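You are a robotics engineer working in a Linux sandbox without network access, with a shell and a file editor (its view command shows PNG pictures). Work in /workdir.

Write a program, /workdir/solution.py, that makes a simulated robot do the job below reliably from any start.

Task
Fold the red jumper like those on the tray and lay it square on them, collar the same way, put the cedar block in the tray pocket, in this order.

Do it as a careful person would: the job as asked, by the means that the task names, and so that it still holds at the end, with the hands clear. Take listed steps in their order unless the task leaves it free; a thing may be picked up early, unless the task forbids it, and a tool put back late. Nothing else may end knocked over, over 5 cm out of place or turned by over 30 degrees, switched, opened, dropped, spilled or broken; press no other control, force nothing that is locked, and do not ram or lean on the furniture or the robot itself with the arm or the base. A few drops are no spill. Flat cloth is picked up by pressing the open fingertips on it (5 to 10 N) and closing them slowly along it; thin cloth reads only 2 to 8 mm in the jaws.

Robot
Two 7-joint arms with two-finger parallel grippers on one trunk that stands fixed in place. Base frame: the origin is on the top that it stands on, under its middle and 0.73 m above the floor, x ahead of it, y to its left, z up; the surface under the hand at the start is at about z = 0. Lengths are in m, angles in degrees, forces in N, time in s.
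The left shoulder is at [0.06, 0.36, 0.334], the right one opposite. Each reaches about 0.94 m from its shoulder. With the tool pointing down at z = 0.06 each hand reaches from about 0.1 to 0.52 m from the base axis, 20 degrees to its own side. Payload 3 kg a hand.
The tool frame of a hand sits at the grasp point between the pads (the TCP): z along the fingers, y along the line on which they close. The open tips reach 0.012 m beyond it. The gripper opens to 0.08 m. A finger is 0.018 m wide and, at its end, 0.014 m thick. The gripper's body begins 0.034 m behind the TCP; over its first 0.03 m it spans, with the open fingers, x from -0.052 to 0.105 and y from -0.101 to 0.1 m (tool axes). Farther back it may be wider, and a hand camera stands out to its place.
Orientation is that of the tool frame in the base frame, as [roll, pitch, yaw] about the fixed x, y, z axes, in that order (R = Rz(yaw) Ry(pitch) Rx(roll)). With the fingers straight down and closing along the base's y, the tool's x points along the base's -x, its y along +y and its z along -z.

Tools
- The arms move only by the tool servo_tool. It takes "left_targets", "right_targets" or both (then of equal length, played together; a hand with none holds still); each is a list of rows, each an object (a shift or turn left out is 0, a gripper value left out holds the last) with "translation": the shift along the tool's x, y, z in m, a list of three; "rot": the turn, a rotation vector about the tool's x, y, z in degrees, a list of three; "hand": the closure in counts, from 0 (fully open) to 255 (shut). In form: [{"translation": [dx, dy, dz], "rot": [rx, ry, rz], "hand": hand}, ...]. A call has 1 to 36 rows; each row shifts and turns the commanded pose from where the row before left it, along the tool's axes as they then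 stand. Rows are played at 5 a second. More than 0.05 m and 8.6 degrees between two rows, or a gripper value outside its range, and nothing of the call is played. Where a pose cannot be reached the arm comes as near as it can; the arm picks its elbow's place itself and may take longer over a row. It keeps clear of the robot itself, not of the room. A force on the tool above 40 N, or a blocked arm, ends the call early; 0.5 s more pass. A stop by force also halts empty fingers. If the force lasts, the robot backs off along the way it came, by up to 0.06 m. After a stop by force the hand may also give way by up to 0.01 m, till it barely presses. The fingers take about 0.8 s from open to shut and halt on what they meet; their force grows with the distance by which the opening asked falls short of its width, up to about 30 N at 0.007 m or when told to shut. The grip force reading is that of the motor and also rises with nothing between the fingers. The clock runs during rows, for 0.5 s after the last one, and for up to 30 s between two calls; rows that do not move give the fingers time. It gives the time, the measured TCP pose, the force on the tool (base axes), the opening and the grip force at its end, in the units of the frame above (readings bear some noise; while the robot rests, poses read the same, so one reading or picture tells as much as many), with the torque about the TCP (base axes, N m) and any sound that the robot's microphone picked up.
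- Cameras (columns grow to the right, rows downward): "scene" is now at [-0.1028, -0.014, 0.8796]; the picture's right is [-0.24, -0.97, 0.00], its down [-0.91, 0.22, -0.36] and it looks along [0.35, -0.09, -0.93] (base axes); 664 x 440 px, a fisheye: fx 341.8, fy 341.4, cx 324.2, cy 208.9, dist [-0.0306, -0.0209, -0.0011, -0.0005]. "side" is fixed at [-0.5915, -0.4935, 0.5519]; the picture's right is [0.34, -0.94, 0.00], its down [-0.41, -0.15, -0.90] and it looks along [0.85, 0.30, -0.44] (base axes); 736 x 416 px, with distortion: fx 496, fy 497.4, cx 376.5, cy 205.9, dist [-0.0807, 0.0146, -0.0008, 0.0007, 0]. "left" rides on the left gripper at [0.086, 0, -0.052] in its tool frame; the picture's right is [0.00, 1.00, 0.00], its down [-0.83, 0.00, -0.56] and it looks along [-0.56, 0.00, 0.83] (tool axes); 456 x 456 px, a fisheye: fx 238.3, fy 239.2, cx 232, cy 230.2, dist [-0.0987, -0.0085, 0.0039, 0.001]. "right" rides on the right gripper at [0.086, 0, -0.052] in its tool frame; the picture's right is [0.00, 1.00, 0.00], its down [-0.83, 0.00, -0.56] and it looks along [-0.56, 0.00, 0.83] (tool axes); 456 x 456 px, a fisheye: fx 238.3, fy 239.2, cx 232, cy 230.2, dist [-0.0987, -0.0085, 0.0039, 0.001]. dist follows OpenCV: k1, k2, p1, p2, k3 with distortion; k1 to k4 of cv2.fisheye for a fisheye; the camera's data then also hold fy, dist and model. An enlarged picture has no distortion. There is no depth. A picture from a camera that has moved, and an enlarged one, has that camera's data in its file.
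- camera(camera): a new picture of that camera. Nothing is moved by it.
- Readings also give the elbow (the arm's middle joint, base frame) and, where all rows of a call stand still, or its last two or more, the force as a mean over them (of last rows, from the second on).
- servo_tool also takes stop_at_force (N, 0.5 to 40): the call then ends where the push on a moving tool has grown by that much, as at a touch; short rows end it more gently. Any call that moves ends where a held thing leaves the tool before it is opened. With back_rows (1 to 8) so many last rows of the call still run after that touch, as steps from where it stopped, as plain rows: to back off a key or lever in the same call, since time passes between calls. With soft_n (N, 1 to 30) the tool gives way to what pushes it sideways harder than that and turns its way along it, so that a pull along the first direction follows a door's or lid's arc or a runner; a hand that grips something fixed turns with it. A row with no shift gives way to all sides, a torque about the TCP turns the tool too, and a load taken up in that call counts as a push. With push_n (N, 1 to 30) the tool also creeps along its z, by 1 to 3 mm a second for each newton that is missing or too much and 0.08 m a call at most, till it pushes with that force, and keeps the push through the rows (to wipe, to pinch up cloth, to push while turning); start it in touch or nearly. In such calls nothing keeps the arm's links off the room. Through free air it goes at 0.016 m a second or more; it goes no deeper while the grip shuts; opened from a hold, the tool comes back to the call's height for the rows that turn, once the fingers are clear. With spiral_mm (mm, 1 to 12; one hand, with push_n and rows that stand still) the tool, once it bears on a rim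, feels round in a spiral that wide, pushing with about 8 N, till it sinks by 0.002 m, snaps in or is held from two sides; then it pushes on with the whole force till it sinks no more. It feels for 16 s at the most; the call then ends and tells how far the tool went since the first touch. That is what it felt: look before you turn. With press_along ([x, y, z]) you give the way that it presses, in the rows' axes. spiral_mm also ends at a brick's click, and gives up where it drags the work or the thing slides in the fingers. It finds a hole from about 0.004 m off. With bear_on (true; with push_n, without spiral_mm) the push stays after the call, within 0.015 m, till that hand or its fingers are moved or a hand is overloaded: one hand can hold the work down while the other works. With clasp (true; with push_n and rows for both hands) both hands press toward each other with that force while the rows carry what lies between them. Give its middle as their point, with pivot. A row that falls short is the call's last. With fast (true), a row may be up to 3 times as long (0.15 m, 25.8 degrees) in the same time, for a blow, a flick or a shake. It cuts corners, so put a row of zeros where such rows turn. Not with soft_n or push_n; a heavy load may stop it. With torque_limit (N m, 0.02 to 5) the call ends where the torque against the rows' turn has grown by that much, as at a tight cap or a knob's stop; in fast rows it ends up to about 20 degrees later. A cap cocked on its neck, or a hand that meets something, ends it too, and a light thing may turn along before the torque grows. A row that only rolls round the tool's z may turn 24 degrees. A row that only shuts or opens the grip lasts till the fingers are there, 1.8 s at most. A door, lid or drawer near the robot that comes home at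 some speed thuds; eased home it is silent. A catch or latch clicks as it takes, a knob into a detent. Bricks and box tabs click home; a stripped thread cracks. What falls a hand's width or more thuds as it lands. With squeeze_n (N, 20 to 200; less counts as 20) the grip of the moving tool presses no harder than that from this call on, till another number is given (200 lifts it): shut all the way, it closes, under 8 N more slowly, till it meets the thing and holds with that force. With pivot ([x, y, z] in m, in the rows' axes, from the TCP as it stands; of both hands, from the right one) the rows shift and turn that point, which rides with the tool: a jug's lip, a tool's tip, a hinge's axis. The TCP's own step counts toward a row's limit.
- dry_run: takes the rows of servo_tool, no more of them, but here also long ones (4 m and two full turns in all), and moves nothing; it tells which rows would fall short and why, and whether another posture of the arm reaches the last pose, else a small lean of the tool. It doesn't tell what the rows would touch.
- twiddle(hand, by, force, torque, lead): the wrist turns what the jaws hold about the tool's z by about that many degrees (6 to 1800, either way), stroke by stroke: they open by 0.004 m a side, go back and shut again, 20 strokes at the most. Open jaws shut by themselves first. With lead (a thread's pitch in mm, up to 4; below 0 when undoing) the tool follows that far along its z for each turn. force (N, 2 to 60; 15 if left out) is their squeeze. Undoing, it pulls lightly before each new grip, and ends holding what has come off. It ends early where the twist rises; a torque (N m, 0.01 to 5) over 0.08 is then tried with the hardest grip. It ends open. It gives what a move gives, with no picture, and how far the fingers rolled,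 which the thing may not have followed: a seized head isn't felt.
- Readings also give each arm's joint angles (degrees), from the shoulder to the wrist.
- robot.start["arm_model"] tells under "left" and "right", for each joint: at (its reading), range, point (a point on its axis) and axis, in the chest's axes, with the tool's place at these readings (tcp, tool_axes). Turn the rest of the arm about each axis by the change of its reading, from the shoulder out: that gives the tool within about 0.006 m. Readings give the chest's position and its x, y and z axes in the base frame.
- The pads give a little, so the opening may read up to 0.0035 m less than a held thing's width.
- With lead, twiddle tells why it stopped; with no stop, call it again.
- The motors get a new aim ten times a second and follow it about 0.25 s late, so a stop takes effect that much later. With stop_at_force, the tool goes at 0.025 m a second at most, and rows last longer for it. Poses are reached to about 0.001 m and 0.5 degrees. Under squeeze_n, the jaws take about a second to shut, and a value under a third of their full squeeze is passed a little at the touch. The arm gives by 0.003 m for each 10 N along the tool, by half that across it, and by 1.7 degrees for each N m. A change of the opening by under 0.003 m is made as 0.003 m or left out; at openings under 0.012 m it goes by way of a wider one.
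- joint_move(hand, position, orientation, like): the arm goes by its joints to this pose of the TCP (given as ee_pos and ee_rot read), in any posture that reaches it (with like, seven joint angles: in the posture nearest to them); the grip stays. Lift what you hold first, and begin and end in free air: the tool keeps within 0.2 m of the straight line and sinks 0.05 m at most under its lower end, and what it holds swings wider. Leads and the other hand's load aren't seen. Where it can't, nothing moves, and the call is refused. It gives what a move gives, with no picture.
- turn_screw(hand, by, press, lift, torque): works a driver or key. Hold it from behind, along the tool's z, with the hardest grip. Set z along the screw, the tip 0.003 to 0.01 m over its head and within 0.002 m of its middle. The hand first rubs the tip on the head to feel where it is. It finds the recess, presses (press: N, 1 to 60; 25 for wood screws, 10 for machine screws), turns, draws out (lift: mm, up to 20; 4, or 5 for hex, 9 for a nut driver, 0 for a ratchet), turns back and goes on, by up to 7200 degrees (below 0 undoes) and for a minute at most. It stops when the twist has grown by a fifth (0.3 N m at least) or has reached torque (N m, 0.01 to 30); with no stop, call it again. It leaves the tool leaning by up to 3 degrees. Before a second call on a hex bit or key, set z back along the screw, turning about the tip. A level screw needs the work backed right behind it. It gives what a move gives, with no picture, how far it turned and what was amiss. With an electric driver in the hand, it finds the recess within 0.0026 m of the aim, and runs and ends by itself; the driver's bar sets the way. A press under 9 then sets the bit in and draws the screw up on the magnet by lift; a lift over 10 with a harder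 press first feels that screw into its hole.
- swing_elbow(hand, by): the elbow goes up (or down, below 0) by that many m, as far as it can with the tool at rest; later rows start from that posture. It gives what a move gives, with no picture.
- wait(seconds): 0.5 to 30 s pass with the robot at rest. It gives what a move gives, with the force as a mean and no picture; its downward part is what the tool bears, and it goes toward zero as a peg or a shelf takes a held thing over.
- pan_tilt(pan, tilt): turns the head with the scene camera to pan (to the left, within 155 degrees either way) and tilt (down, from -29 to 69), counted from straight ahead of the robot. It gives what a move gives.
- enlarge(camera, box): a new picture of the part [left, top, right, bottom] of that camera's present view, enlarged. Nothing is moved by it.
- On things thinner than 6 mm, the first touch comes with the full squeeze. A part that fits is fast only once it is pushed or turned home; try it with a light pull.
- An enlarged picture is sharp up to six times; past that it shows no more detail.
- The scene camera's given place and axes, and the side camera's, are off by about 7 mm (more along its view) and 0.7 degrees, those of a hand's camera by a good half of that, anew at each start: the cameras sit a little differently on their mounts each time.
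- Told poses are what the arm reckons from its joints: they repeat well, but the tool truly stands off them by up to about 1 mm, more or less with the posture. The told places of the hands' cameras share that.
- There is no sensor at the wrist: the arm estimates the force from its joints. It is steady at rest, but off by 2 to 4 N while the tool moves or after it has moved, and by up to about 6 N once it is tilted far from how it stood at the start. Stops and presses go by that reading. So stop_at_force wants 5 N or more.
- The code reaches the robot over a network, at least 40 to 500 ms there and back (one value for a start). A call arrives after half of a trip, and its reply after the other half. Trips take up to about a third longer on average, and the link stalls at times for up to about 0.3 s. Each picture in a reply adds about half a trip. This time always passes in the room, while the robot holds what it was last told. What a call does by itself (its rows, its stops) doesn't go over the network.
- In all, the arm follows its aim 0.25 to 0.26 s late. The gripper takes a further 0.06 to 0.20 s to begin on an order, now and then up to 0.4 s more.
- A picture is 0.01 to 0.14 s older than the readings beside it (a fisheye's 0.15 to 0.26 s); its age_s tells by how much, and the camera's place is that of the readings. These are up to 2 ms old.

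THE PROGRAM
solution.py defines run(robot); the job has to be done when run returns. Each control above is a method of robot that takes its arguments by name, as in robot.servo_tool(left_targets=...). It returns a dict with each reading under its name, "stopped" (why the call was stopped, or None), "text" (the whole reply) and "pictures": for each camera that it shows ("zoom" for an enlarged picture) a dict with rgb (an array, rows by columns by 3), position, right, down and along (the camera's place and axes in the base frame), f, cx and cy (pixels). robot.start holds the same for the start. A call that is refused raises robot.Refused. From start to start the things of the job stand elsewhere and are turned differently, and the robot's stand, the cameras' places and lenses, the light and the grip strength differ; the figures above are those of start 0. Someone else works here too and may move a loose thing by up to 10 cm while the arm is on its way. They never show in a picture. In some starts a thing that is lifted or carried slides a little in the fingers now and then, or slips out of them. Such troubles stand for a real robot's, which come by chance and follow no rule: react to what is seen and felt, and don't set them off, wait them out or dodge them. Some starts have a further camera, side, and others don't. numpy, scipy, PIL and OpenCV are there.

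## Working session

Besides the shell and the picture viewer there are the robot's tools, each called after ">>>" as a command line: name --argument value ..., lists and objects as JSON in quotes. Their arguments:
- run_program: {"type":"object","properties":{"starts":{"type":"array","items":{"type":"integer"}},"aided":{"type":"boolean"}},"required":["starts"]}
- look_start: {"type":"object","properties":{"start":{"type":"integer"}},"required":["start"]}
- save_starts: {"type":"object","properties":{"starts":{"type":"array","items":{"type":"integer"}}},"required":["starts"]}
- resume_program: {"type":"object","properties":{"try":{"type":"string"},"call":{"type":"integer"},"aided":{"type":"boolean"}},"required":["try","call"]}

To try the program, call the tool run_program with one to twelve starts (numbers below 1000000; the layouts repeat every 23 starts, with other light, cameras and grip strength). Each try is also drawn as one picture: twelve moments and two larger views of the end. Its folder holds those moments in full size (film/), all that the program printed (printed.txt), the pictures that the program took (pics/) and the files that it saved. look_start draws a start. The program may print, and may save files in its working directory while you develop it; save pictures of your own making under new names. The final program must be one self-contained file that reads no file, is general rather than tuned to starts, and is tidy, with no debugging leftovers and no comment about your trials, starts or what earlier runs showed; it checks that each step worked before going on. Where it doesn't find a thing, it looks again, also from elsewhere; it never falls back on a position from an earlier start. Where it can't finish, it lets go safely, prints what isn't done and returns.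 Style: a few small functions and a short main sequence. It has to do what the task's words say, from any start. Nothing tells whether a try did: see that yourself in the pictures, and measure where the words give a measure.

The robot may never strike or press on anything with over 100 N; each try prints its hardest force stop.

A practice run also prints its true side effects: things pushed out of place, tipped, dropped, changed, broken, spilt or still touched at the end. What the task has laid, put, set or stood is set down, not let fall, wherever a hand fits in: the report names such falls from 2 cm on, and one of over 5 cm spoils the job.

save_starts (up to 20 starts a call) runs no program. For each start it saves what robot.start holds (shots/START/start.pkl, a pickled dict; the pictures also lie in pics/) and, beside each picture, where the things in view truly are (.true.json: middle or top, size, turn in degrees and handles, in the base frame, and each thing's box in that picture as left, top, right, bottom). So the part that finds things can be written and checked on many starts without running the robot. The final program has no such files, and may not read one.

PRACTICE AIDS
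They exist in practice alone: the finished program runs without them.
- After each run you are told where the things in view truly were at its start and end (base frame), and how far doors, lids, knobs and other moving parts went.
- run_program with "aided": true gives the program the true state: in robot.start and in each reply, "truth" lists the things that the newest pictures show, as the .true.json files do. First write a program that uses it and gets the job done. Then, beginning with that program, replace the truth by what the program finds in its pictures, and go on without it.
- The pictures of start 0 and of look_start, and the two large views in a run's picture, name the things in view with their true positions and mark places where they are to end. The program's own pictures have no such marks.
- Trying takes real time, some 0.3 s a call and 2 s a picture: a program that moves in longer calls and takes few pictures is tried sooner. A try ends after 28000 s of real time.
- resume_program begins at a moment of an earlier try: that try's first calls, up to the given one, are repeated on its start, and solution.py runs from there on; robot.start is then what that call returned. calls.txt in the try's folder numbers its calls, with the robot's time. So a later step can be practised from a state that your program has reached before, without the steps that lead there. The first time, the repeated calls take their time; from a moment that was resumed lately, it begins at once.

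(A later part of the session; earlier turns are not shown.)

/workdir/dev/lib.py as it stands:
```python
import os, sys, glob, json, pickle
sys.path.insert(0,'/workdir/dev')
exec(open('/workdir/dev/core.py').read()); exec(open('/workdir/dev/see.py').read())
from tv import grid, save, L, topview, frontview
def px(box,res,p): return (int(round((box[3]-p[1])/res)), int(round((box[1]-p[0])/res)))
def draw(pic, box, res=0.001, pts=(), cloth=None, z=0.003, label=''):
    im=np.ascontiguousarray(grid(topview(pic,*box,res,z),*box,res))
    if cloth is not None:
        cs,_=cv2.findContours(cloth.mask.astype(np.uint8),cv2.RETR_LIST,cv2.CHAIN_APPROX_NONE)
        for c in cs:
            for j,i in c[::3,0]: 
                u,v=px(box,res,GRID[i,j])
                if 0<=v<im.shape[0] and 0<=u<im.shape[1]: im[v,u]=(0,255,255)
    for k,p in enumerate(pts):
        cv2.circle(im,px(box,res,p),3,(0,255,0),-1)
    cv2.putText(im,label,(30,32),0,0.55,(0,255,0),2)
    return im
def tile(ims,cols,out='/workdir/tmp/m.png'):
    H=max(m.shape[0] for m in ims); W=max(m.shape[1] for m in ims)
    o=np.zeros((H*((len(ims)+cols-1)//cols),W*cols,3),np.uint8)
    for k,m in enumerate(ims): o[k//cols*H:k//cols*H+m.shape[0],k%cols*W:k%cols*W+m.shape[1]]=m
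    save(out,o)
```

View /workdir/tmp/m.png

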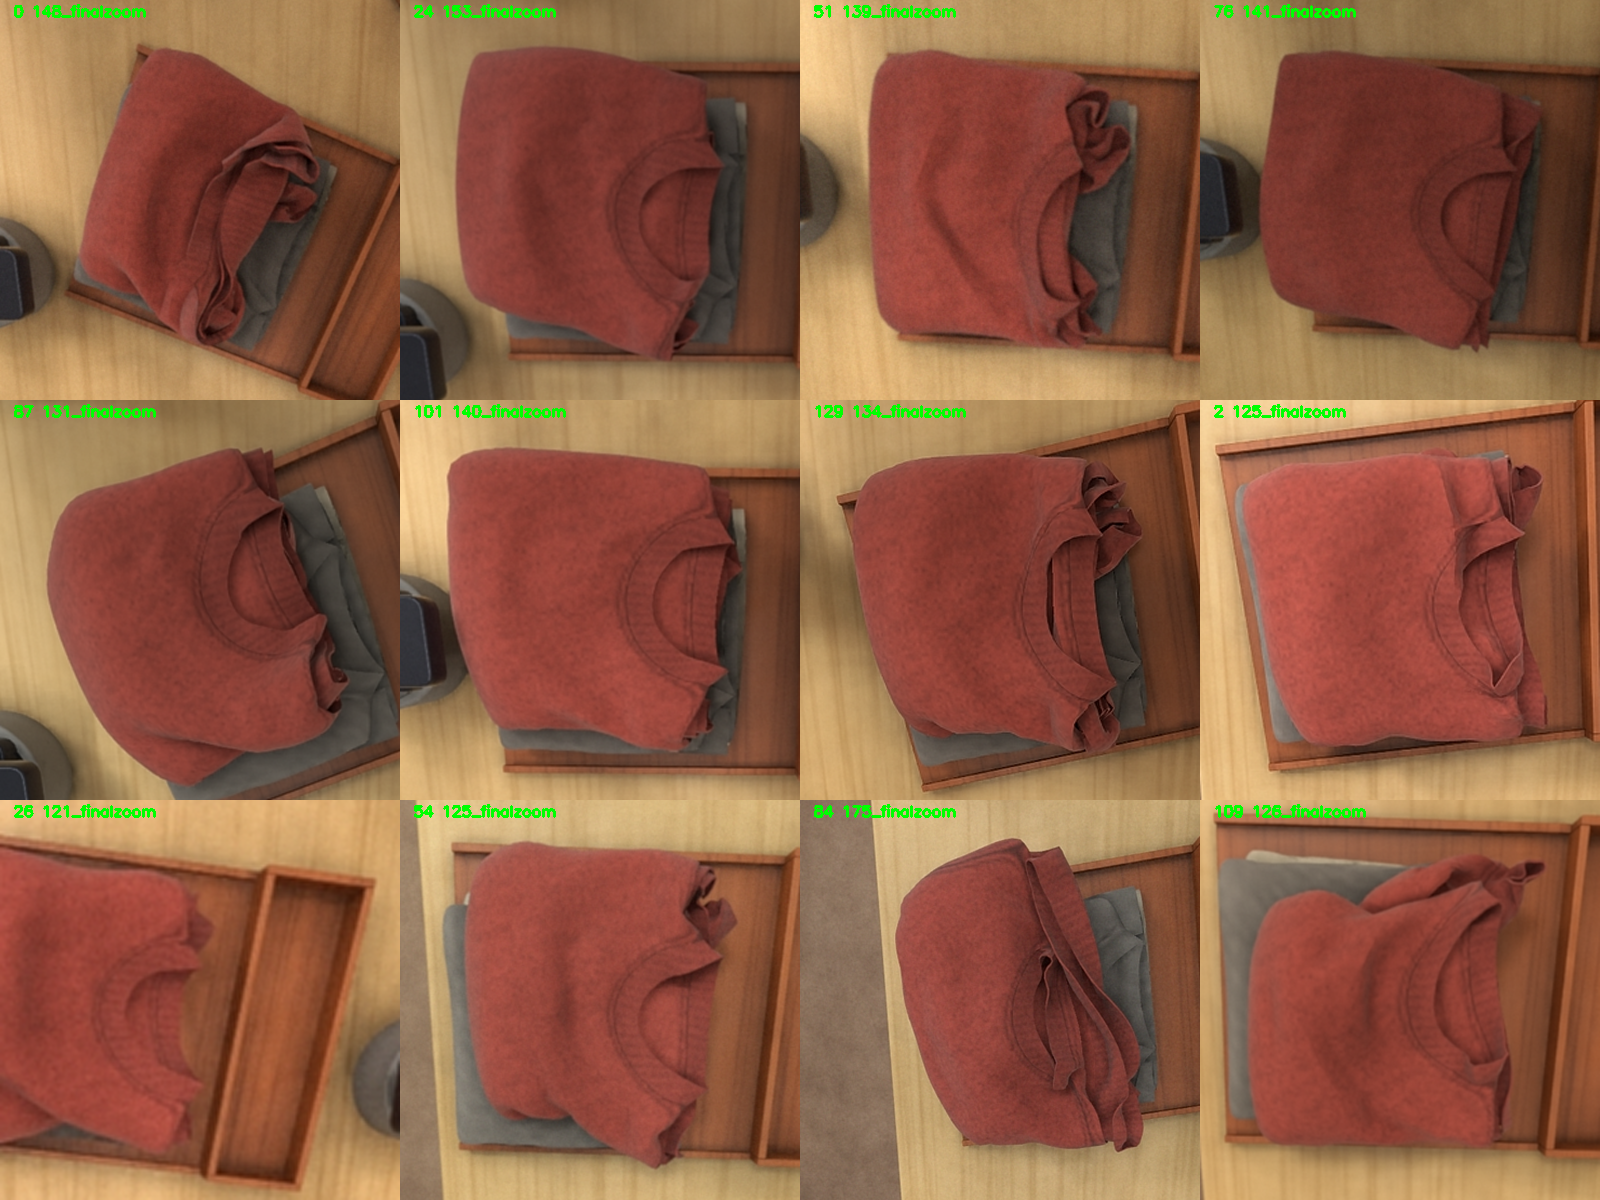

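```bash
cd /workdir; python3 dev/ov.py 029 two 0.0008 4; cp tmp/m.png tmp/m1.png; cat dev/ov.py; cat dev/raw.py
```

```text
12
exec(open('/workdir/dev/lib.py').read())
# usage: ov.py RUN tag[,tag] [res] [cols] [starts]
run,tags=sys.argv[1],sys.argv[2].split(',')
res=float(sys.argv[3]) if len(sys.argv)>3 else 0.002
cols=int(sys.argv[4]) if len(sys.argv)>4 else 4
only=[int(v) for v in sys.argv[5].split(',')] if len(sys.argv)>5 else None
ims=[]
for d in sorted(glob.glob(f'/workdir/runs/{run}_*'),key=lambda d:(int(d.split('start')[-1].split('_')[0])%23 in (2,3,6,8,12,15,17,19),int(d.split('start')[-1].split('_')[0]))):
    s=int(d.split('start')[-1].split('_')[0]); B=s%23 in (2,3,6,8,12,15,17,19)
    if only and s not in only: continue
    for tag in tags:
        for f in sorted(glob.glob(f'{d}/*_{tag}.pkl')):
            box=(0.08,0.64,0.0,0.84)
            if os.environ.get('BOX'):
                x0,x1,y0,y1=eval(os.environ['BOX']); box=(x0,x1,y0,y1)
            ims.append(draw(L(f),box,res,label=f'{s} {os.path.basename(f)[:-4]}'))
tile(ims,cols); print(len(ims))
exec(open('/workdir/dev/lib.py').read())
# raw.py RUN tag size cols [starts]  : raw pictures, cropped round the red cloth, each scaled to size px
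run,tags=sys.argv[1],sys.argv[2].split(','); S=int(sys.argv[3]); cols=int(sys.argv[4])
only=[int(v) for v in sys.argv[5].split(',')] if len(sys.argv)>5 else None
ims=[]
def num(d): return int(d.split('start')[-1].split('_')[0])
for d in sorted(sum([glob.glob(f'/workdir/runs/{r}_*') for r in run.split(',')],[]),key=lambda d:(num(d)%23 in (2,3,6,8,12,15,17,19),num(d),d)):
    if only and num(d) not in only: continue
    for f in sorted(glob.glob(f'{d}/*.pkl')):
        if os.path.basename(f)[4:-4] not in tags: continue
        im=L(f)['rgb']
        a,b=chroma(im); m=largest((a>0.7)&(b<0.22)); ys,xs=np.nonzero(m)
        if len(ys) and not os.environ.get('FULL'):
            H=min(int(max(np.ptp(ys),np.ptp(xs),100)*float(os.environ.get('M',0.7))),min(im.shape[:2])//2)
            cy,cx=int(np.clip((ys.min()+ys.max())/2,H,im.shape[0]-H)),int(np.clip((xs.min()+xs.max())/2,H,im.shape[1]-H)); im=im[cy-H:cy+H,cx-H:cx+H]
        sc=S/max(im.shape[:2])
        im=cv2.resize(im,None,fx=sc,fy=sc,interpolation=cv2.INTER_CUBIC if sc>1 else cv2.INTER_AREA)
        cv2.putText(im,f'{os.path.basename(d)[:3]*("," in run)} {num(d)} {os.path.basename(f)[:-4]}',(5,16),0,0.5,(0,255,0),2); ims.append(im)
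tile(ims,cols); print(len(ims))
```

View /workdir/tmp/m1.png

```text
read_image /workdir/tmp/m1.png failed: ret.returncode=1, ret.stderr=b'convert: the picture is 4200x2100 pixels; each side may be at most 4096\n'
```

```bash
cd /workdir; M=0.62 python3 dev/raw.py 029 two 400 4; cp tmp/m.png tmp/m1.png; M=0.7 python3 dev/raw.py 029 carry,over,down,opened 250 8 0,24,51,76,87,101,129; cp tmp/m.png tmp/m2.png
```

```text
12
28
```

View /workdir/tmp/m1.png

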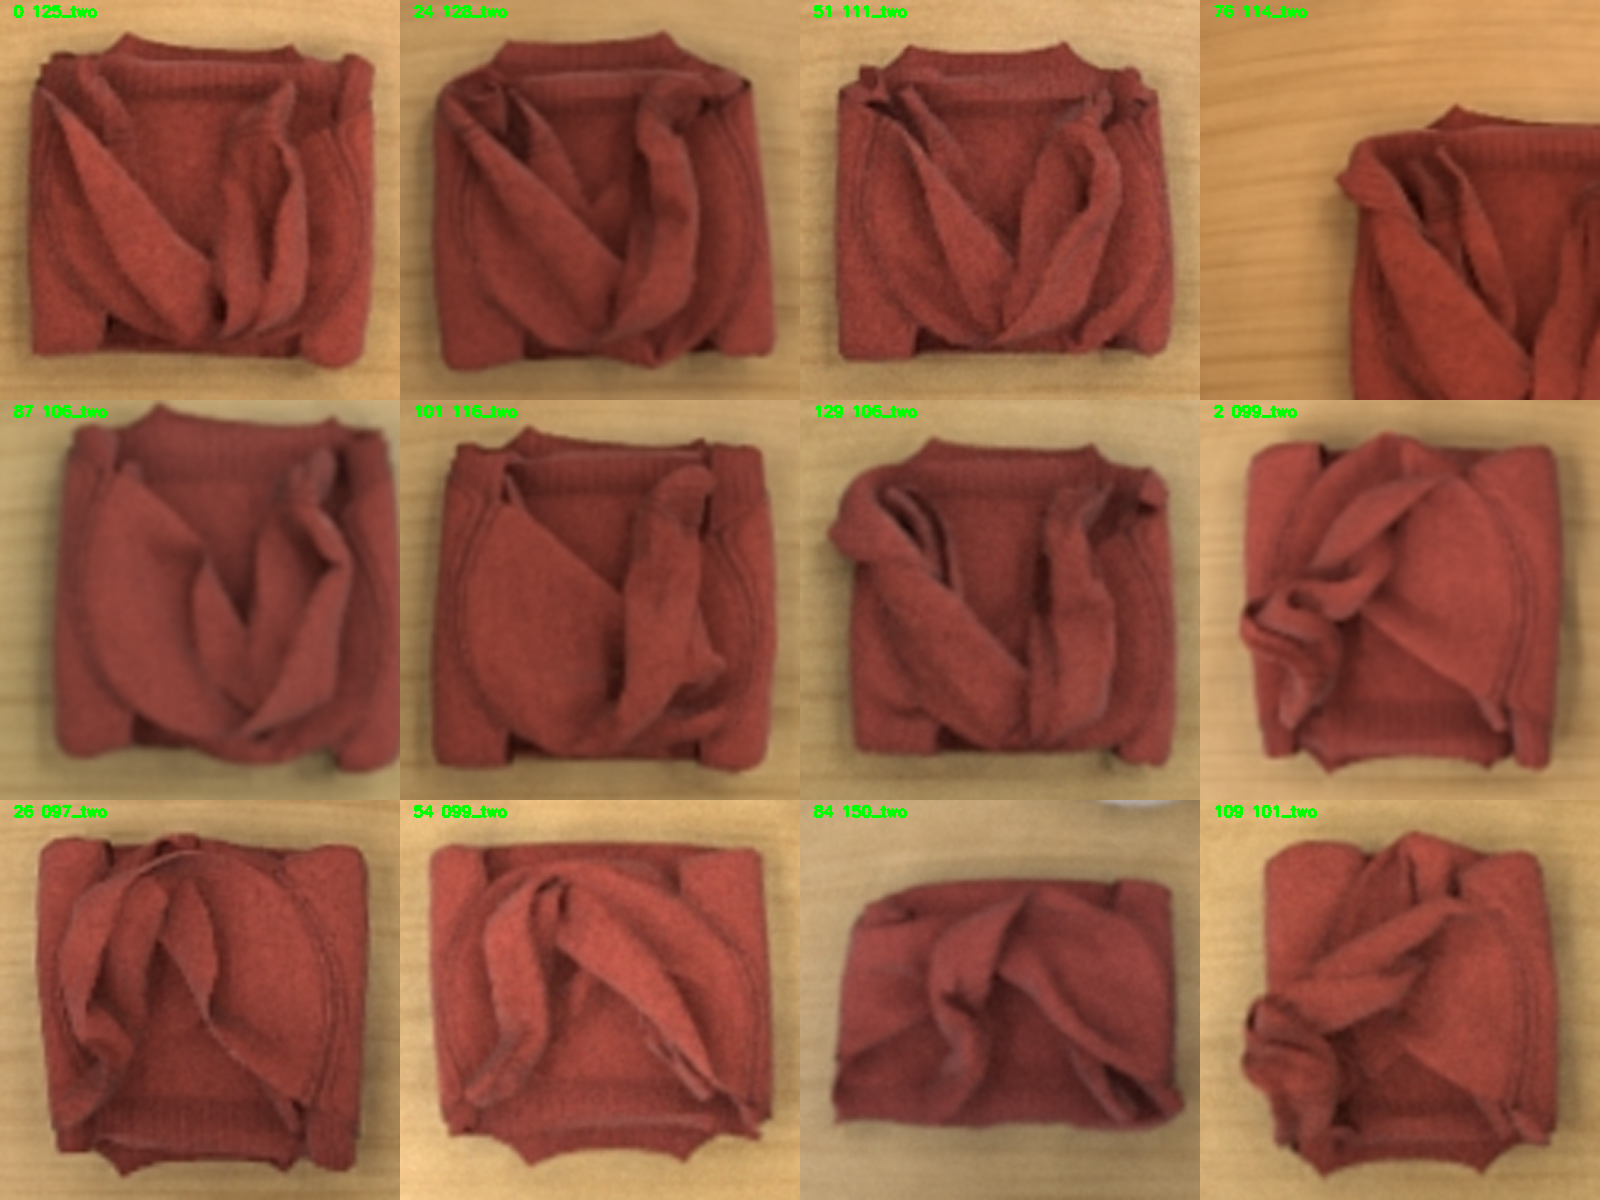

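View /workdir/tmp/m2.png

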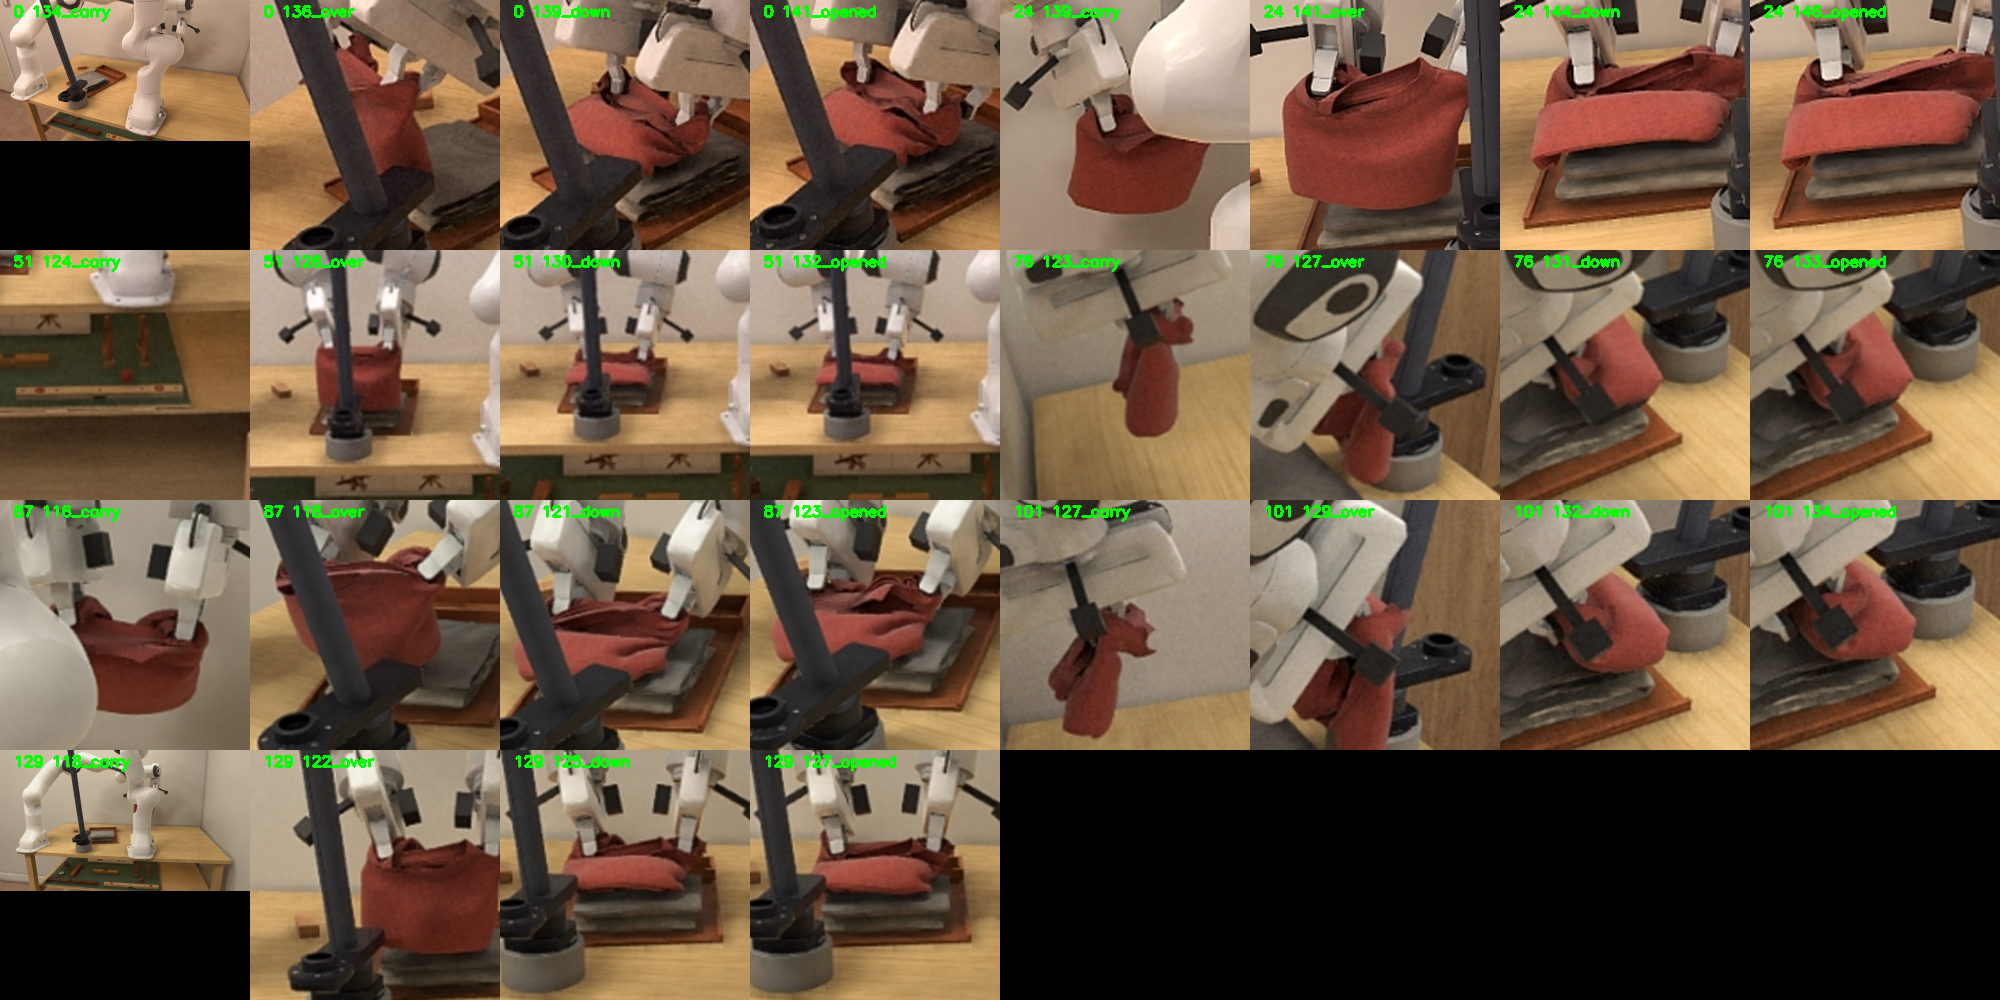

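```bash
cd /workdir; for s in 0 24 76 87; do echo "== $s"; awk '/^package/{p=1} p' runs/029_start$s/log.txt | cut -c1-230 | head -64; done
```

```text
== 0
package 0.173 [-0.104  0.088] 0.192 ends [-0.104  0.086] [-0.101  0.087] v [-0.001  0.176]
[126] servo_tool real 2 sim 230.2  
    near [0.436 0.394 0.342] [0. 0. 0.] F [-0.5, -0.6, -1.1] w 0.0302 q [-30, -33, 22, 147, 13, 65, -16] elb [-0.02  0.28  0.64] 
[127] joint_move real 4 sim 233.0  
    near [0.411 0.45  0.118] [-88.   3.   0.] F [0.4, -0.7, 0.4] w 0.0302 q [-19, -4, 5, 165, 4, 17, -106] elb [0.12 0.37 0.66] 
[128] servo_tool real 6 sim 236.9  
    far [0.413 0.32  0.119] [92.  2. 20.] F [-0.3, 1.1, -0.8] w 0.0297 q [69, 46, -8, 87, 26, 30, -49] elb [ 0.17 -0.1   0.49] 
[129] joint_move real 2 sim 238.4  
    far [0.416 0.32  0.118] [92.  2. 20.] F [0.1, -0.1, -0.9] w 0.0297 q [54, 47, 10, 88, 2, 28, -35] elb [ 0.22 -0.12  0.49] 
[130] servo_tool real 14 sim 239.6  
    near [0.412 0.45  0.029] [-88.   3.   0.] F [-0.5, -0.7, 0.2] w 0.0602 q [-16, 17, 3, 161, 5, -1, -107] elb [0.22 0.4  0.61] 
    far [0.415 0.321 0.028] [92.  2. 20.] F [0.5, 1.5, 0.2] w 0.0597 q [54, 57, 10, 84, 1, 21, -35] elb [ 0.23 -0.1   0.44] 
[131] servo_tool real 61 sim 242.2  
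    near [0.412 0.45  0.022] [-88.   3.   0.] F [-1.9, -0.8, 9.2] w 0.0602 q [-17, 19, 3, 161, 5, -2, -107] elb [0.23 0.41 0.61] 
    far [0.416 0.325 0.02 ] [92.  2. 20.] F [-0.3, 3.6, 8.0] w 0.0597 q [54, 59, 10, 82, 1, 21, -35] elb [ 0.23 -0.1   0.43] 
[132] servo_tool real 108 sim 245.6  
    near [0.414 0.451 0.023] [-88.   3.   0.] F [2.0, -0.7, 9.2] w 0.0118 q [-16, 19, 3, 161, 5, -2, -107] elb [0.23 0.41 0.61] 
    far [0.416 0.326 0.02 ] [92.  2. 20.] F [0.7, -0.3, 5.3] w 0.0083 q [54, 59, 10, 81, 1, 21, -35] elb [ 0.23 -0.1   0.43] 
[133] servo_tool real 129 sim 248.8  
    near [0.454 0.451 0.265] [-88. -12.  -2.] F [0.1, 0.2, -0.2] w 0.011 q [-9, -12, -3, 141, -1, 64, -100] elb [0.07 0.37 0.66] 
    far [0.459 0.322 0.265] [ 92. -13.  17.] F [1.1, -0.3, -1.0] w 0.008 q [44, 48, 20, 62, 6, 65, -38] elb [ 0.25 -0.14  0.49] 
    T [[0.449, 0.452, 0.248], [0.455, 0.334, 0.288], [0.469, 0.442, 0.28], [0.459, 0.34, 0.262]] [0.424, 0.372, 0.23] 0.12 0.298
[135] servo_tool real 174 sim 254.7  
    near [ 0.094 -0.015  0.188] [-68. -36. -24.] F [0.5, -0.3, -0.2] w 0.0107 q [35, -17, 38, 161, 78, 53, -58] elb [0.   0.34 0.66] 
    far [ 0.144 -0.138  0.187] [112. -44.  -6.] F [0.4, 1.3, 0.2] w 0.0077 q [36, -19, 13, 163, 32, 75, -85] elb [ 0.03 -0.36  0.66] 
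    T [[0.083, -0.021, 0.176], [0.146, -0.117, 0.207], [0.116, -0.016, 0.195], [0.135, -0.123, 0.184]] [0.08, -0.111, 0.177] 0.11 0.212
[138] servo_tool real 113 sim 259.3  
    near [0.19  0.022 0.1  ] [-68. -19. -19.] F [-0.4, -0.2, 1.0] w 0.0107 q [28, 1, 39, 160, 72, 26, -69] elb [0.1  0.28 0.65] 
    far [ 0.239 -0.099  0.101] [112. -26.  -1.] F [0.4, -0.6, -0.2] w 0.0077 q [137, -14, -93, 159, 6, 39, -71] elb [ 0.18 -0.36  0.64] 
    T [[0.183, 0.016, 0.085], [0.249, -0.06, 0.112], [0.209, 0.021, 0.11], [0.232, -0.084, 0.096]] [0.183, -0.071, 0.096] 0.15 0.123
[140] servo_tool real 26 sim 260.6  
    near [0.19  0.022 0.1  ] [-68. -19. -19.] F [-0.2, -0.4, -0.1] w 0.0345 q [29, 1, 39, 160, 72, 25, -69] elb [0.1  0.28 0.65] 
    far [ 0.239 -0.099  0.101] [112. -26.  -1.] F [0.8, 0.3, 0.1] w 0.0348 q [137, -14, -93, 159, 6, 39, -71] elb [ 0.18 -0.36  0.64] 
[142] servo_tool real 46 sim 263.5  
    near [0.263 0.052 0.197] [-68.  -6. -12.] F [-0.7, -0.6, -1.3] w 0.0348 q [23, -22, 34, 162, 41, 38, -46] elb [-0.01  0.34  0.65] 
    far [ 0.312 -0.069  0.196] [112. -14.   7.] F [1.5, 1.4, -2.0] w 0.0348 q [101, -22, -59, 154, -7, 43, -62] elb [ 0.14 -0.43  0.64] 
[143] servo_tool real 6 sim 265.7  
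    near [0.36  0.158 0.26 ] [-70.   0.   0.] F [0.4, -0.3, 0.1] w 0.0348 q [8, -30, 27, 157, 17, 52, -49] elb [-0.04  0.34  0.64] 
    far [ 0.359 -0.241  0.261] [70. -5. -2.] F [0.5, 0.9, -0.6] w 0.0348 q [60, -40, -39, 159, -27, 63, -26] elb [ 0.03 -0.52  0.62] 
[144] swing_elbow real 2 sim 267.0  ['left hand out of reach, approached as far as the arm can: row 1']
    far [ 0.359 -0.241  0.26 ] [70. -5. -2.] F [0.3, 0.5, -1.5] w 0.0348 q [37, -33, -16, 160, -10, 59, -40] elb [-0.01 -0.44  0.64] 
[145] joint_move real 3 sim 269.2  
    near [0.36 0.64 0.24] [0. 0. 0.] F [-0.3, 0.5, 0.3] w 0.0348 q [-43, -16, 0, 151, 0, 45, -43] elb [0.05 0.36 0.66] 
[146] joint_move real 4 sim 271.7  
    far [0.251 0.021 0.342] [ 90.  -0. -20.] F [-1.6, 1.4, -1.2] w 0.0348 q [49, -10, 17, 126, -5, 82, -23] elb [ 0.06 -0.33  0.66] 
    T [[0.2, 0.019, 0.085], [0.289, -0.06, 0.066], [0.235, 0.029, 0.064], [0.252, -0.076, 0.073]] [0.204, -0.053, 0.091] 0.19 0.124
FINAL size [0.191 0.15 ] pile [0.175 0.186] off [-0.018 -0.002  0.014 -0.021] fill 0.879 truth [ 0.058 -0.079  0.076  0.055 -0.082  0.061 -0.107 -0.066]
== 24
package 0.176 [-0.095  0.09 ] 0.184 ends [-0.1    0.091] [-0.091  0.086] v [-0.003  0.18 ]
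[129] servo_tool real 3 sim 313.1  
    near [0.441 0.392 0.341] [0. 0. 0.] F [0.8, 0.4, -0.2] w 0.0301 q [-28, -32, 22, 147, 13, 64, -16] elb [-0.02  0.28  0.64] 
[130] joint_move real 4 sim 316.3  
    near [0.407 0.456 0.118] [-92.   2.   0.] F [0.6, -0.3, 0.6] w 0.0301 q [-18, -4, 3, 165, 2, 18, -110] elb [0.12 0.37 0.66] 
[131] servo_tool real 4 sim 320.2  
    far [0.402 0.325 0.117] [88.  3. 20.] F [-2.0, 2.0, -1.9] w 0.0301 q [34, 53, 35, 87, -35, 32, -7] elb [ 0.28 -0.16  0.47] 
[132] joint_move real 2 sim 322.3  
    far [0.401 0.326 0.118] [88.  3. 20.] F [-2.0, -0.3, -3.2] w 0.0301 q [56, 46, 8, 89, 3, 27, -29] elb [ 0.21 -0.12  0.49] 
[133] servo_tool real 11 sim 323.8  
    near [0.406 0.456 0.027] [-92.   2.   0.] F [-1.5, -0.1, 2.4] w 0.0599 q [-18, 17, 3, 162, 4, 0, -111] elb [0.22 0.41 0.61] 
    far [0.401 0.327 0.029] [88.  3. 20.] F [-0.8, 1.0, -1.9] w 0.0601 q [57, 57, 8, 84, 2, 21, -29] elb [ 0.22 -0.1   0.44] 
[134] servo_tool real 50 sim 326.7  
    near [0.408 0.456 0.02 ] [-92.   2.   0.] F [-1.0, 0.7, 7.7] w 0.0599 q [-18, 19, 3, 161, 4, -2, -111] elb [0.23 0.41 0.61] 
    far [0.402 0.333 0.019] [88.  3. 20.] F [-2.0, 4.5, 7.3] w 0.0601 q [57, 59, 8, 82, 2, 21, -29] elb [ 0.22 -0.09  0.43] 
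[135] servo_tool real 56 sim 329.7  
    near [0.408 0.456 0.02 ] [-92.   2.   0.] F [2.3, 0.5, 8.2] w 0.0383 q [-18, 19, 3, 161, 4, -2, -111] elb [0.23 0.41 0.61] 
    far [0.403 0.334 0.019] [88.  3. 20.] F [-1.0, 3.9, 8.3] w 0.0383 q [57, 59, 7, 81, 2, 20, -29] elb [ 0.22 -0.09  0.43] 
[136] servo_tool real 55 sim 332.2  
    near [0.408 0.456 0.02 ] [-92.   2.   0.] F [2.5, 1.5, 9.0] w 0.0198 q [-18, 19, 2, 161, 4, -2, -111] elb [0.23 0.41 0.61] 
    far [0.403 0.335 0.019] [88.  3. 20.] F [1.0, 2.9, 8.4] w 0.0211 q [58, 59, 7, 81, 2, 20, -29] elb [ 0.22 -0.09  0.42] 
[137] servo_tool real 53 sim 334.5  
    near [0.408 0.457 0.02 ] [-92.   2.   0.] F [0.2, -0.8, 12.0] w 0.0077 q [-18, 19, 3, 161, 3, -2, -111] elb [0.23 0.41 0.61] 
    far [0.402 0.335 0.019] [88.  3. 20.] F [-2.4, 1.9, 9.9] w 0.0092 q [57, 59, 8, 81, 2, 20, -29] elb [ 0.22 -0.09  0.42] 
[138] servo_tool real 75 sim 338.0  
    near [0.452 0.454 0.265] [-92. -13.  -2.] F [-0.1, 3.1, -0.5] w 0.0074 q [-12, -12, -1, 140, -1, 65, -105] elb [0.07 0.36 0.66] 
    far [0.447 0.324 0.261] [ 88. -12.  17.] F [-1.7, -2.5, -0.4] w 0.0088 q [45, 46, 19, 65, 7, 62, -33] elb [ 0.24 -0.14  0.5 ] 
    T [[0.441, 0.436, 0.275], [0.44, 0.326, 0.285], [0.47, 0.44, 0.271], [0.45, 0.347, 0.263]] [0.409, 0.386, 0.25] 0.13 0.297
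[140] servo_tool real 91 sim 345.3  
    near [ 0.094 -0.028  0.191] [-90. -55. -30.] F [2.0, 4.7, 0.2] w 0.0072 q [33, -5, 30, 156, 79, 67, -88] elb [0.08 0.3  0.66] 
    far [ 0.093 -0.159  0.193] [ 90. -55. -10.] F [-3.2, -1.6, 0.9] w 0.0083 q [43, -18, 7, 166, 34, 83, -61] elb [ 0.04 -0.37  0.66] 
    T [[0.095, -0.04, 0.211], [0.104, -0.147, 0.212], [0.114, -0.039, 0.189], [0.089, -0.138, 0.186]] [0.068, -0.104, 0.215] 0.09 0.231
[143] servo_tool real 55 sim 350.9  
    near [ 0.198 -0.029  0.1  ] [-90. -35. -17.] F [1.3, 3.0, 1.7] w 0.007 q [33, 12, 26, 147, 57, 42, -81] elb [0.15 0.26 0.63] 
    far [ 0.198 -0.159  0.099] [ 90. -35.   2.] F [-4.1, 0.3, 2.3] w 0.0081 q [108, -14, -72, 168, 15, 44, -63] elb [ 0.15 -0.39  0.65] 
    T [[0.193, -0.045, 0.116], [0.232, -0.142, 0.101], [0.216, -0.041, 0.098], [0.198, -0.137, 0.095]] [0.162, -0.103, 0.113] 0.16 0.128
[145] servo_tool real 19 sim 352.9  
    near [ 0.198 -0.029  0.1  ] [-90. -35. -17.] F [1.9, 1.2, 1.3] w 0.0351 q [33, 12, 26, 147, 57, 42, -81] elb [0.15 0.26 0.63] 
    far [ 0.198 -0.159  0.1  ] [ 90. -35.   2.] F [-3.2, 1.9, 1.9] w 0.0351 q [107, -15, -71, 168, 14, 44, -63] elb [ 0.15 -0.39  0.65] 
[147] servo_tool real 25 sim 356.6  
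    near [ 0.278 -0.029  0.197] [-90. -15. -15.] F [0.4, 1.1, 0.5] w 0.0351 q [34, -5, 23, 148, 38, 39, -63] elb [0.08 0.31 0.66] 
    far [ 0.278 -0.158  0.197] [ 90. -15.   5.] F [-2.2, 3.0, -2.5] w 0.0351 q [75, -35, -44, 166, -14, 50, -42] elb [ 0.08 -0.5   0.63] 
[148] swing_elbow real 2 sim 358.4  ['left hand out of reach, approached as far as the arm can: row 1']
    far [ 0.278 -0.158  0.197] [ 90. -15.   5.] F [-2.4, 1.6, -1.2] w 0.0351 q [49, -27, -14, 167, 9, 50, -59] elb [ 0.03 -0.43  0.65] 
[149] servo_tool real 2 sim 360.4  
    near [0.359 0.106 0.26 ] [-70.   0.   0.] F [-0.2, 0.8, 1.8] w 0.0351 q [18, -23, 22, 153, 12, 49, -39] elb [-0.    0.35  0.66] 
    far [ 0.36  -0.294  0.26 ] [ 70. -10.  -2.] F [-2.8, 1.8, 0.9] w 0.0351 q [28, -33, -15, 159, -9, 64, -50] elb [-0.02 -0.43  0.64] 
[150] joint_move real 3 sim 363.3  
    near [0.36 0.64 0.24] [0. 0. 0.] F [0.0, 0.9, 0.6] w 0.0351 q [-42, -16, -1, 151, 0, 45, -43] elb [0.05 0.36 0.66] 
[151] joint_move real 3 sim 366.1  
    far [ 0.25  -0.032  0.342] [ 90.  -0. -20.] F [0.7, -1.3, 0.3] w 0.0351 q [45, -20, 18, 135, -4, 81, -28] elb [ 0.02 -0.36  0.66] 
    T [[0.245, -0.043, 0.074], [0.25, -0.146, 0.078], [0.231, -0.044, 0.058], [0.219, -0.14, 0.076]] [0.256, -0.091, 0.074] 0.21 0.105
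FINAL size [0.196 0.171] pile [0.18  0.191] off [-0.015  0.001 -0.007 -0.026] fill 0.896 truth [ 0.044 -0.1    0.093  0.042 -0.084  0.065 -0.104 -0.085]
== 76
package 0.173 [-0.1    0.089] 0.189 ends [-0.101  0.09 ] [-0.097  0.095] v [0.001 0.176]
[115] servo_tool real 2 sim 227.9  
    near [0.428 0.39  0.342] [0. 0. 0.] F [0.8, -1.4, -0.6] w 0.0298 q [-33, -36, 26, 148, 16, 66, -19] elb [-0.03  0.26  0.63] 
[116] joint_move real 4 sim 230.9  
    near [0.4   0.448 0.118] [-88.   3.   0.] F [-0.1, -1.0, 0.3] w 0.0298 q [-51, -7, 41, 166, 18, 17, -115] elb [0.12 0.34 0.66] 
[117] servo_tool real 7 sim 234.8  
    far [0.407 0.318 0.12 ] [92.  2. 20.] F [0.1, 0.5, -0.1] w 0.0298 q [72, 46, -11, 88, 30, 30, -50] elb [ 0.16 -0.1   0.5 ] 
[118] joint_move real 3 sim 236.2  
    far [0.405 0.318 0.118] [92.  2. 20.] F [-0.4, 0.8, 0.0] w 0.0298 q [54, 45, 10, 90, 2, 26, -34] elb [ 0.21 -0.12  0.5 ] 
[119] servo_tool real 13 sim 237.6  
    near [0.4   0.447 0.028] [-88.   3.   0.] F [-0.1, -1.4, 0.3] w 0.0598 q [-30, 18, 4, 160, -48, 0, -67] elb [0.21 0.44 0.61] 
    far [0.404 0.319 0.029] [92.  2. 20.] F [-1.7, 0.9, 0.3] w 0.0597 q [54, 56, 10, 86, 2, 20, -35] elb [ 0.23 -0.1   0.44] 
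[120] servo_tool real 62 sim 240.2  
    near [0.402 0.448 0.02 ] [-88.   3.   0.] F [-3.2, -0.1, 8.5] w 0.0595 q [-26, 20, 0, 159, -50, -2, -64] elb [0.22 0.44 0.6 ] 
    far [0.405 0.324 0.02 ] [92.  2. 20.] F [-0.6, 2.1, 7.3] w 0.0597 q [54, 58, 10, 83, 1, 20, -35] elb [ 0.23 -0.1   0.43] 
[121] servo_tool real 172 sim 244.2  
    near [0.403 0.448 0.022] [-88.   3.   0.] F [1.7, -1.6, 12.8] w 0.0109 q [-28, 19, 1, 159, -49, -1, -65] elb [0.22 0.44 0.6 ] 
    far [0.406 0.325 0.02 ] [92.  2. 20.] F [0.7, 1.2, 6.6] w 0.0106 q [55, 58, 10, 83, 1, 20, -34] elb [ 0.23 -0.1   0.43] 
[122] servo_tool real 104 sim 247.5  
    near [0.445 0.448 0.265] [-88. -12.  -2.] F [1.4, -0.4, -0.9] w 0.0095 q [-52, -18, 38, 142, 11, 65, -111] elb [0.08 0.3  0.66] 
    far [0.451 0.32  0.265] [ 92. -13.  17.] F [0.2, 0.2, -0.6] w 0.01 q [43, 46, 21, 65, 6, 63, -38] elb [ 0.25 -0.15  0.5 ] 
    T [[0.442, 0.451, 0.264], [0.446, 0.324, 0.258], [0.445, 0.459, 0.25], [0.451, 0.336, 0.26]] [0.413, 0.38, 0.249] 0.11 0.29
[124] servo_tool real 159 sim 254.3  
    near [0.091 0.077 0.187] [-88. -52.  -7.] F [2.7, 0.7, -0.7] w 0.0092 q [-9, -36, 68, 161, 67, 96, -79] elb [-0.08  0.26  0.61] ELBOWBACK
    far [ 0.097 -0.055  0.189] [ 92. -53.  12.] F [2.6, -0.7, -1.6] w 0.0093 q [-52, 75, 84, 165, -35, 52, -8] elb [ 0.31 -0.55  0.41] 
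[125] swing_elbow real 29 sim 255.7  ['right hand out of reach, approached as far as the arm can: row 1']
    near [0.091 0.077 0.187] [-88. -52.  -7.] F [2.0, 0.2, -0.8] w 0.0092 q [16, -20, 42, 163, 58, 80, -72] elb [-0.    0.32  0.65] 
[126] swing_elbow real 53 sim 258.1  
    far [ 0.097 -0.055  0.189] [ 92. -53.  12.] F [0.6, -1.0, -1.6] w 0.0093 q [-79, 19, 136, 164, 46, 59, -68] elb [ 0.12 -0.39  0.65] 
    T [[0.089, 0.08, 0.188], [0.09, -0.052, 0.187], [0.081, 0.087, 0.174], [0.092, -0.039, 0.185]] [0.06, 0.007, 0.199] 0.09 0.216
[129] servo_tool real 108 sim 263.1  
    near [0.194 0.08  0.1  ] [-88. -25. -10.] F [0.5, 0.8, -0.5] w 0.009 q [10, -5, 49, 164, 54, 38, -78] elb [0.08 0.29 0.65] 
    far [ 0.199 -0.051  0.1  ] [ 92. -25.  10.] F [0.1, 0.8, -0.5] w 0.0092 q [-46, 62, 77, 158, -62, 45, -1] elb [ 0.32 -0.51  0.46] 
[130] swing_elbow real 53 sim 265.4  ['left hand out of reach, approached as far as the arm can: row 1']
    far [ 0.199 -0.051  0.1  ] [ 92. -25.  10.] F [0.7, 0.0, -1.0] w 0.0092 q [-35, 16, 89, 162, 25, 27, -61] elb [ 0.18 -0.34  0.64] 
    T [[0.191, 0.083, 0.099], [0.193, -0.048, 0.095], [0.19, 0.089, 0.084], [0.197, -0.035, 0.093]] [0.161, 0.01, 0.101] 0.16 0.12
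[132] servo_tool real 15 sim 266.5  
    near [0.194 0.08  0.1  ] [-88. -25. -10.] F [1.0, -0.6, -0.5] w 0.0349 q [10, -5, 49, 164, 55, 38, -79] elb [0.07 0.3  0.65] 
    far [ 0.2   -0.051  0.1  ] [ 92. -25.  10.] F [1.2, 1.4, -1.2] w 0.0351 q [-35, 16, 89, 162, 25, 27, -61] elb [ 0.18 -0.34  0.64] 
[134] servo_tool real 30 sim 269.5  
    near [0.274 0.083 0.197] [-88. -10. -10.] F [0.2, -1.9, -0.3] w 0.0349 q [9, -27, 43, 162, 45, 48, -73] elb [-0.04  0.32  0.64] 
    far [ 0.279 -0.047  0.197] [ 92. -10.  10.] F [-0.3, 0.6, 0.4] w 0.0351 q [-82, 23, 128, 159, -6, 36, -38] elb [ 0.14 -0.43  0.64] 
[135] servo_tool real 3 sim 271.1  
    near [0.36  0.214 0.26 ] [-70.  -2.   1.] F [0.9, -1.2, -0.6] w 0.0349 q [-8, -39, 35, 160, 25, 58, -64] elb [-0.08  0.29  0.62] ELBOWBACK
    far [ 0.359 -0.187  0.26 ] [70.  0.  0.] F [0.2, -0.4, 0.1] w 0.0351 q [-114, 38, 143, 159, -27, 55, -19] elb [ 0.05 -0.51  0.62] 
[136] swing_elbow real 1 sim 272.3  ['right hand out of reach, approached as far as the arm can: row 1']
    near [0.36  0.214 0.26 ] [-70.  -2.   1.] F [0.6, -1.7, -0.4] w 0.0349 q [5, -34, 22, 161, 15, 55, -56] elb [-0.06  0.34  0.64] 
[137] swing_elbow real 2 sim 273.4  ['left hand out of reach, approached as far as the arm can: row 1']
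    far [ 0.359 -0.187  0.26 ] [70.  0.  0.] F [0.2, 1.0, 0.1] w 0.0351 q [-128, 33, 157, 160, -16, 52, -28] elb [ 0.02 -0.46  0.64] 
[138] joint_move real 3 sim 275.7  
    near [0.36 0.64 0.24] [0. 0. 0.] F [0.5, 0.1, -0.2] w 0.0349 q [-42, -16, -1, 151, 0, 45, -43] elb [0.05 0.36 0.66] 
[139] joint_move real 6 sim 281.9  
    far [0.25  0.077 0.342] [ 90.  -0. -20.] F [1.4, -0.1, 1.3] w 0.0351 q [34, -2, 35, 116, -6, 84, -19] elb [ 0.08 -0.29  0.65] 
    T [[0.234, 0.074, 0.072], [0.264, -0.039, 0.069], [0.206, 0.09, 0.06], [0.216, -0.032, 0.067]] [0.253, 0.022, 0.075] 0.23 0.099
FINAL size [0.198 0.194] pile [0.177 0.186] off [-0.019  0.002 -0.02  -0.011] fill 0.854 truth [ 0.053 -0.107  0.091  0.053 -0.085  0.091 -0.114 -0.082]
== 87
package 0.173 [-0.101  0.081] 0.182 ends [-0.105  0.083] [-0.097  0.077] v [-0.01   0.176]
[107] servo_tool real 3 sim 260.8  
    near [0.433 0.395 0.343] [0. 0. 0.] F [-0.2, -2.8, 1.1] w 0.0303 q [-28, -34, 21, 147, 13, 65, -16] elb [-0.02  0.28  0.64] 
[108] joint_move real 5 sim 264.3  
    near [0.385 0.45  0.118] [-90.  -0.  -1.] F [0.4, -2.8, 2.7] w 0.0303 q [-54, -9, 44, 167, 20, 22, -119] elb [0.11 0.33 0.66] 
[109] servo_tool real 6 sim 268.4  ['left hand out of reach, approached as far as the arm can: row 15 (row 15: the arm would meet the other arm; short by 0.008 m and 0.0 degrees)']
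    far [0.385 0.313 0.12 ] [90.  2. 20.] F [0.8, 3.2, -1.4] w 0.03 q [80, 45, -18, 92, 37, 30, -51] elb [ 0.13 -0.09  0.5 ] 
[110] joint_move REFUSED it found no way there; nothing moved
[111] servo_tool real 1 sim 269.9  ['left hand out of reach, approached as far as the arm can: row 1 (row 1: the arm would meet the other arm; short by 0.003 m and 0.0 degrees)']
    far [0.385 0.313 0.12 ] [90.  2. 20.] F [0.7, 3.1, -1.6] w 0.03 q [80, 45, -18, 92, 37, 30, -51] elb [ 0.13 -0.09  0.5 ] 
[112] servo_tool real 15 sim 271.8  
    near [0.384 0.45  0.028] [-90.   3.   0.] F [0.0, -2.0, 2.6] w 0.0603 q [-32, 17, 4, 161, -52, 0, -66] elb [0.21 0.45 0.61] 
    far [0.385 0.321 0.028] [90.  2. 20.] F [-0.2, -2.1, 1.7] w 0.06 q [77, 56, -14, 86, 41, 24, -55] elb [ 0.15 -0.06  0.44] 
[113] servo_tool real 64 sim 274.6  
    near [0.385 0.45  0.023] [-90.   3.   0.] F [-2.4, -1.3, 8.6] w 0.06 q [-29, 18, 0, 160, -55, -2, -64] elb [0.22 0.45 0.61] 
    far [0.386 0.325 0.021] [90.  2. 20.] F [-1.3, 2.0, 7.8] w 0.06 q [76, 58, -14, 84, 40, 24, -54] elb [ 0.15 -0.06  0.44] 
[114] servo_tool real 128 sim 278.5  
    near [0.386 0.45  0.024] [-90.   3.   0.] F [-1.1, -2.6, 11.5] w 0.0102 q [-29, 18, 0, 160, -54, -1, -64] elb [0.22 0.44 0.61] 
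    far [0.386 0.326 0.021] [90.  2. 20.] F [-0.3, 0.7, 7.0] w 0.009 q [76, 58, -13, 84, 40, 24, -54] elb [ 0.15 -0.06  0.43] 
[115] servo_tool real 154 sim 282.4  
    near [0.43  0.451 0.267] [-90. -12.  -2.] F [-0.9, 2.3, 2.6] w 0.0096 q [-54, -22, 39, 144, 13, 66, -115] elb [0.07 0.28 0.65] 
    far [0.431 0.32  0.265] [ 90. -13.  17.] F [0.3, -2.4, -2.1] w 0.0087 q [56, 42, 3, 70, 21, 62, -41] elb [ 0.21 -0.13  0.52] 
    T [[0.418, 0.432, 0.257], [0.427, 0.321, 0.259], [0.43, 0.428, 0.283], [0.431, 0.35, 0.25]] [0.388, 0.367, 0.238] 0.14 0.287
[117] servo_tool real 118 sim 289.1  
    near [0.126 0.005 0.188] [-111.  -59.  -24.] F [-0.2, 1.7, -1.9] w 0.0081 q [-22, -8, 76, 154, 70, 79, -108] elb [0.07 0.28 0.65] 
    far [ 0.08  -0.117  0.189] [ 69. -51.  -6.] F [-1.8, 1.9, -1.5] w 0.0081 q [45, -18, 14, 165, 42, 77, -39] elb [ 0.03 -0.36  0.66] 
    T [[0.108, -0.01, 0.197], [0.074, -0.117, 0.187], [0.139, -0.01, 0.208], [0.072, -0.096, 0.166]] [0.05, -0.069, 0.199] 0.12 0.21
[120] servo_tool real 62 sim 294.7  
    near [ 0.224 -0.032  0.1  ] [-111.  -51.   -4.] F [3.0, 1.7, 0.0] w 0.0081 q [4, 31, 47, 134, 23, 57, -77] elb [0.26 0.28 0.58] 
    far [ 0.176 -0.153  0.099] [ 69. -44.  14.] F [-3.0, 0.4, -1.1] w 0.0081 q [86, -3, -48, 167, 44, 54, -70] elb [ 0.12 -0.33  0.65] 
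    T [[0.204, -0.047, 0.103], [0.171, -0.152, 0.097], [0.234, -0.055, 0.116], [0.173, -0.127, 0.08]] [0.153, -0.102, 0.114] 0.15 0.126
[122] servo_tool real 22 sim 296.8  
    near [ 0.224 -0.032  0.1  ] [-111.  -51.   -4.] F [1.7, -0.5, -1.8] w 0.0351 q [4, 31, 47, 134, 23, 57, -77] elb [0.26 0.28 0.58] 
    far [ 0.176 -0.153  0.099] [ 69. -44.  14.] F [-3.3, 1.3, -1.7] w 0.0351 q [86, -3, -49, 167, 45, 54, -70] elb [ 0.12 -0.33  0.65] 
[124] servo_tool real 31 sim 300.7  
    near [ 0.297 -0.062  0.197] [-111.  -29.  -19.] F [-0.2, -0.5, 0.4] w 0.0351 q [-6, 8, 58, 137, 38, 49, -87] elb [0.16 0.3  0.64] 
    far [ 0.251 -0.182  0.197] [ 69. -21.  -1.] F [-3.0, 0.2, -5.2] w 0.0351 q [65, -33, -33, 167, -5, 59, -26] elb [ 0.05 -0.48  0.64] 
[125] servo_tool real 3 sim 303.4  
    near [0.36 0.11 0.26] [-70.   0.   0.] F [-2.1, -0.8, 2.5] w 0.0351 q [-12, -35, 52, 152, 33, 56, -55] elb [-0.06  0.27  0.62] 
    far [ 0.359 -0.29   0.26 ] [ 70. -10.  -2.] F [0.0, -0.7, -1.5] w 0.0351 q [50, -40, -37, 158, -23, 68, -37] elb [ 0.   -0.51  0.62] 
[126] swing_elbow real 2 sim 305.5  ['right hand out of reach, approached as far as the arm can: row 1']
    near [0.36 0.11 0.26] [-70.   0.   0.] F [-0.7, -1.8, 1.4] w 0.0351 q [30, -22, 10, 153, 5, 48, -34] elb [0.01 0.37 0.66] 
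[127] swing_elbow real 2 sim 307.3  ['left hand out of reach, approached as far as the arm can: row 1']
    far [ 0.359 -0.29   0.26 ] [ 70. -10.  -2.] F [0.5, -0.6, -0.4] w 0.0351 q [20, -32, -7, 159, -4, 63, -53] elb [-0.03 -0.4   0.64] 
[128] joint_move real 3 sim 310.4  
    near [0.36 0.64 0.24] [0. 0. 0.] F [-0.2, -1.9, 1.7] w 0.0351 q [-43, -16, 0, 151, 0, 45, -43] elb [0.06 0.36 0.66] 
[129] joint_move real 2 sim 313.1  
    far [ 0.25  -0.028  0.342] [ 90.  -0. -20.] F [-0.7, 0.8, 0.1] w 0.0351 q [49, -19, 14, 134, -5, 81, -27] elb [ 0.03 -0.37  0.66] 
    T [[0.253, -0.076, 0.08], [0.223, -0.171, 0.079], [0.262, -0.07, 0.062], [0.184, -0.14, 0.068]] [0.239, -0.135, 0.079] 0.2 0.109
FINAL size [0.18 0.16] pile [0.181 0.187] off [-0.027 -0.028 -0.008 -0.035] fill 0.954 truth [-0.098 -0.076  0.058 -0.073  0.058  0.056 -0.093  0.072]
```

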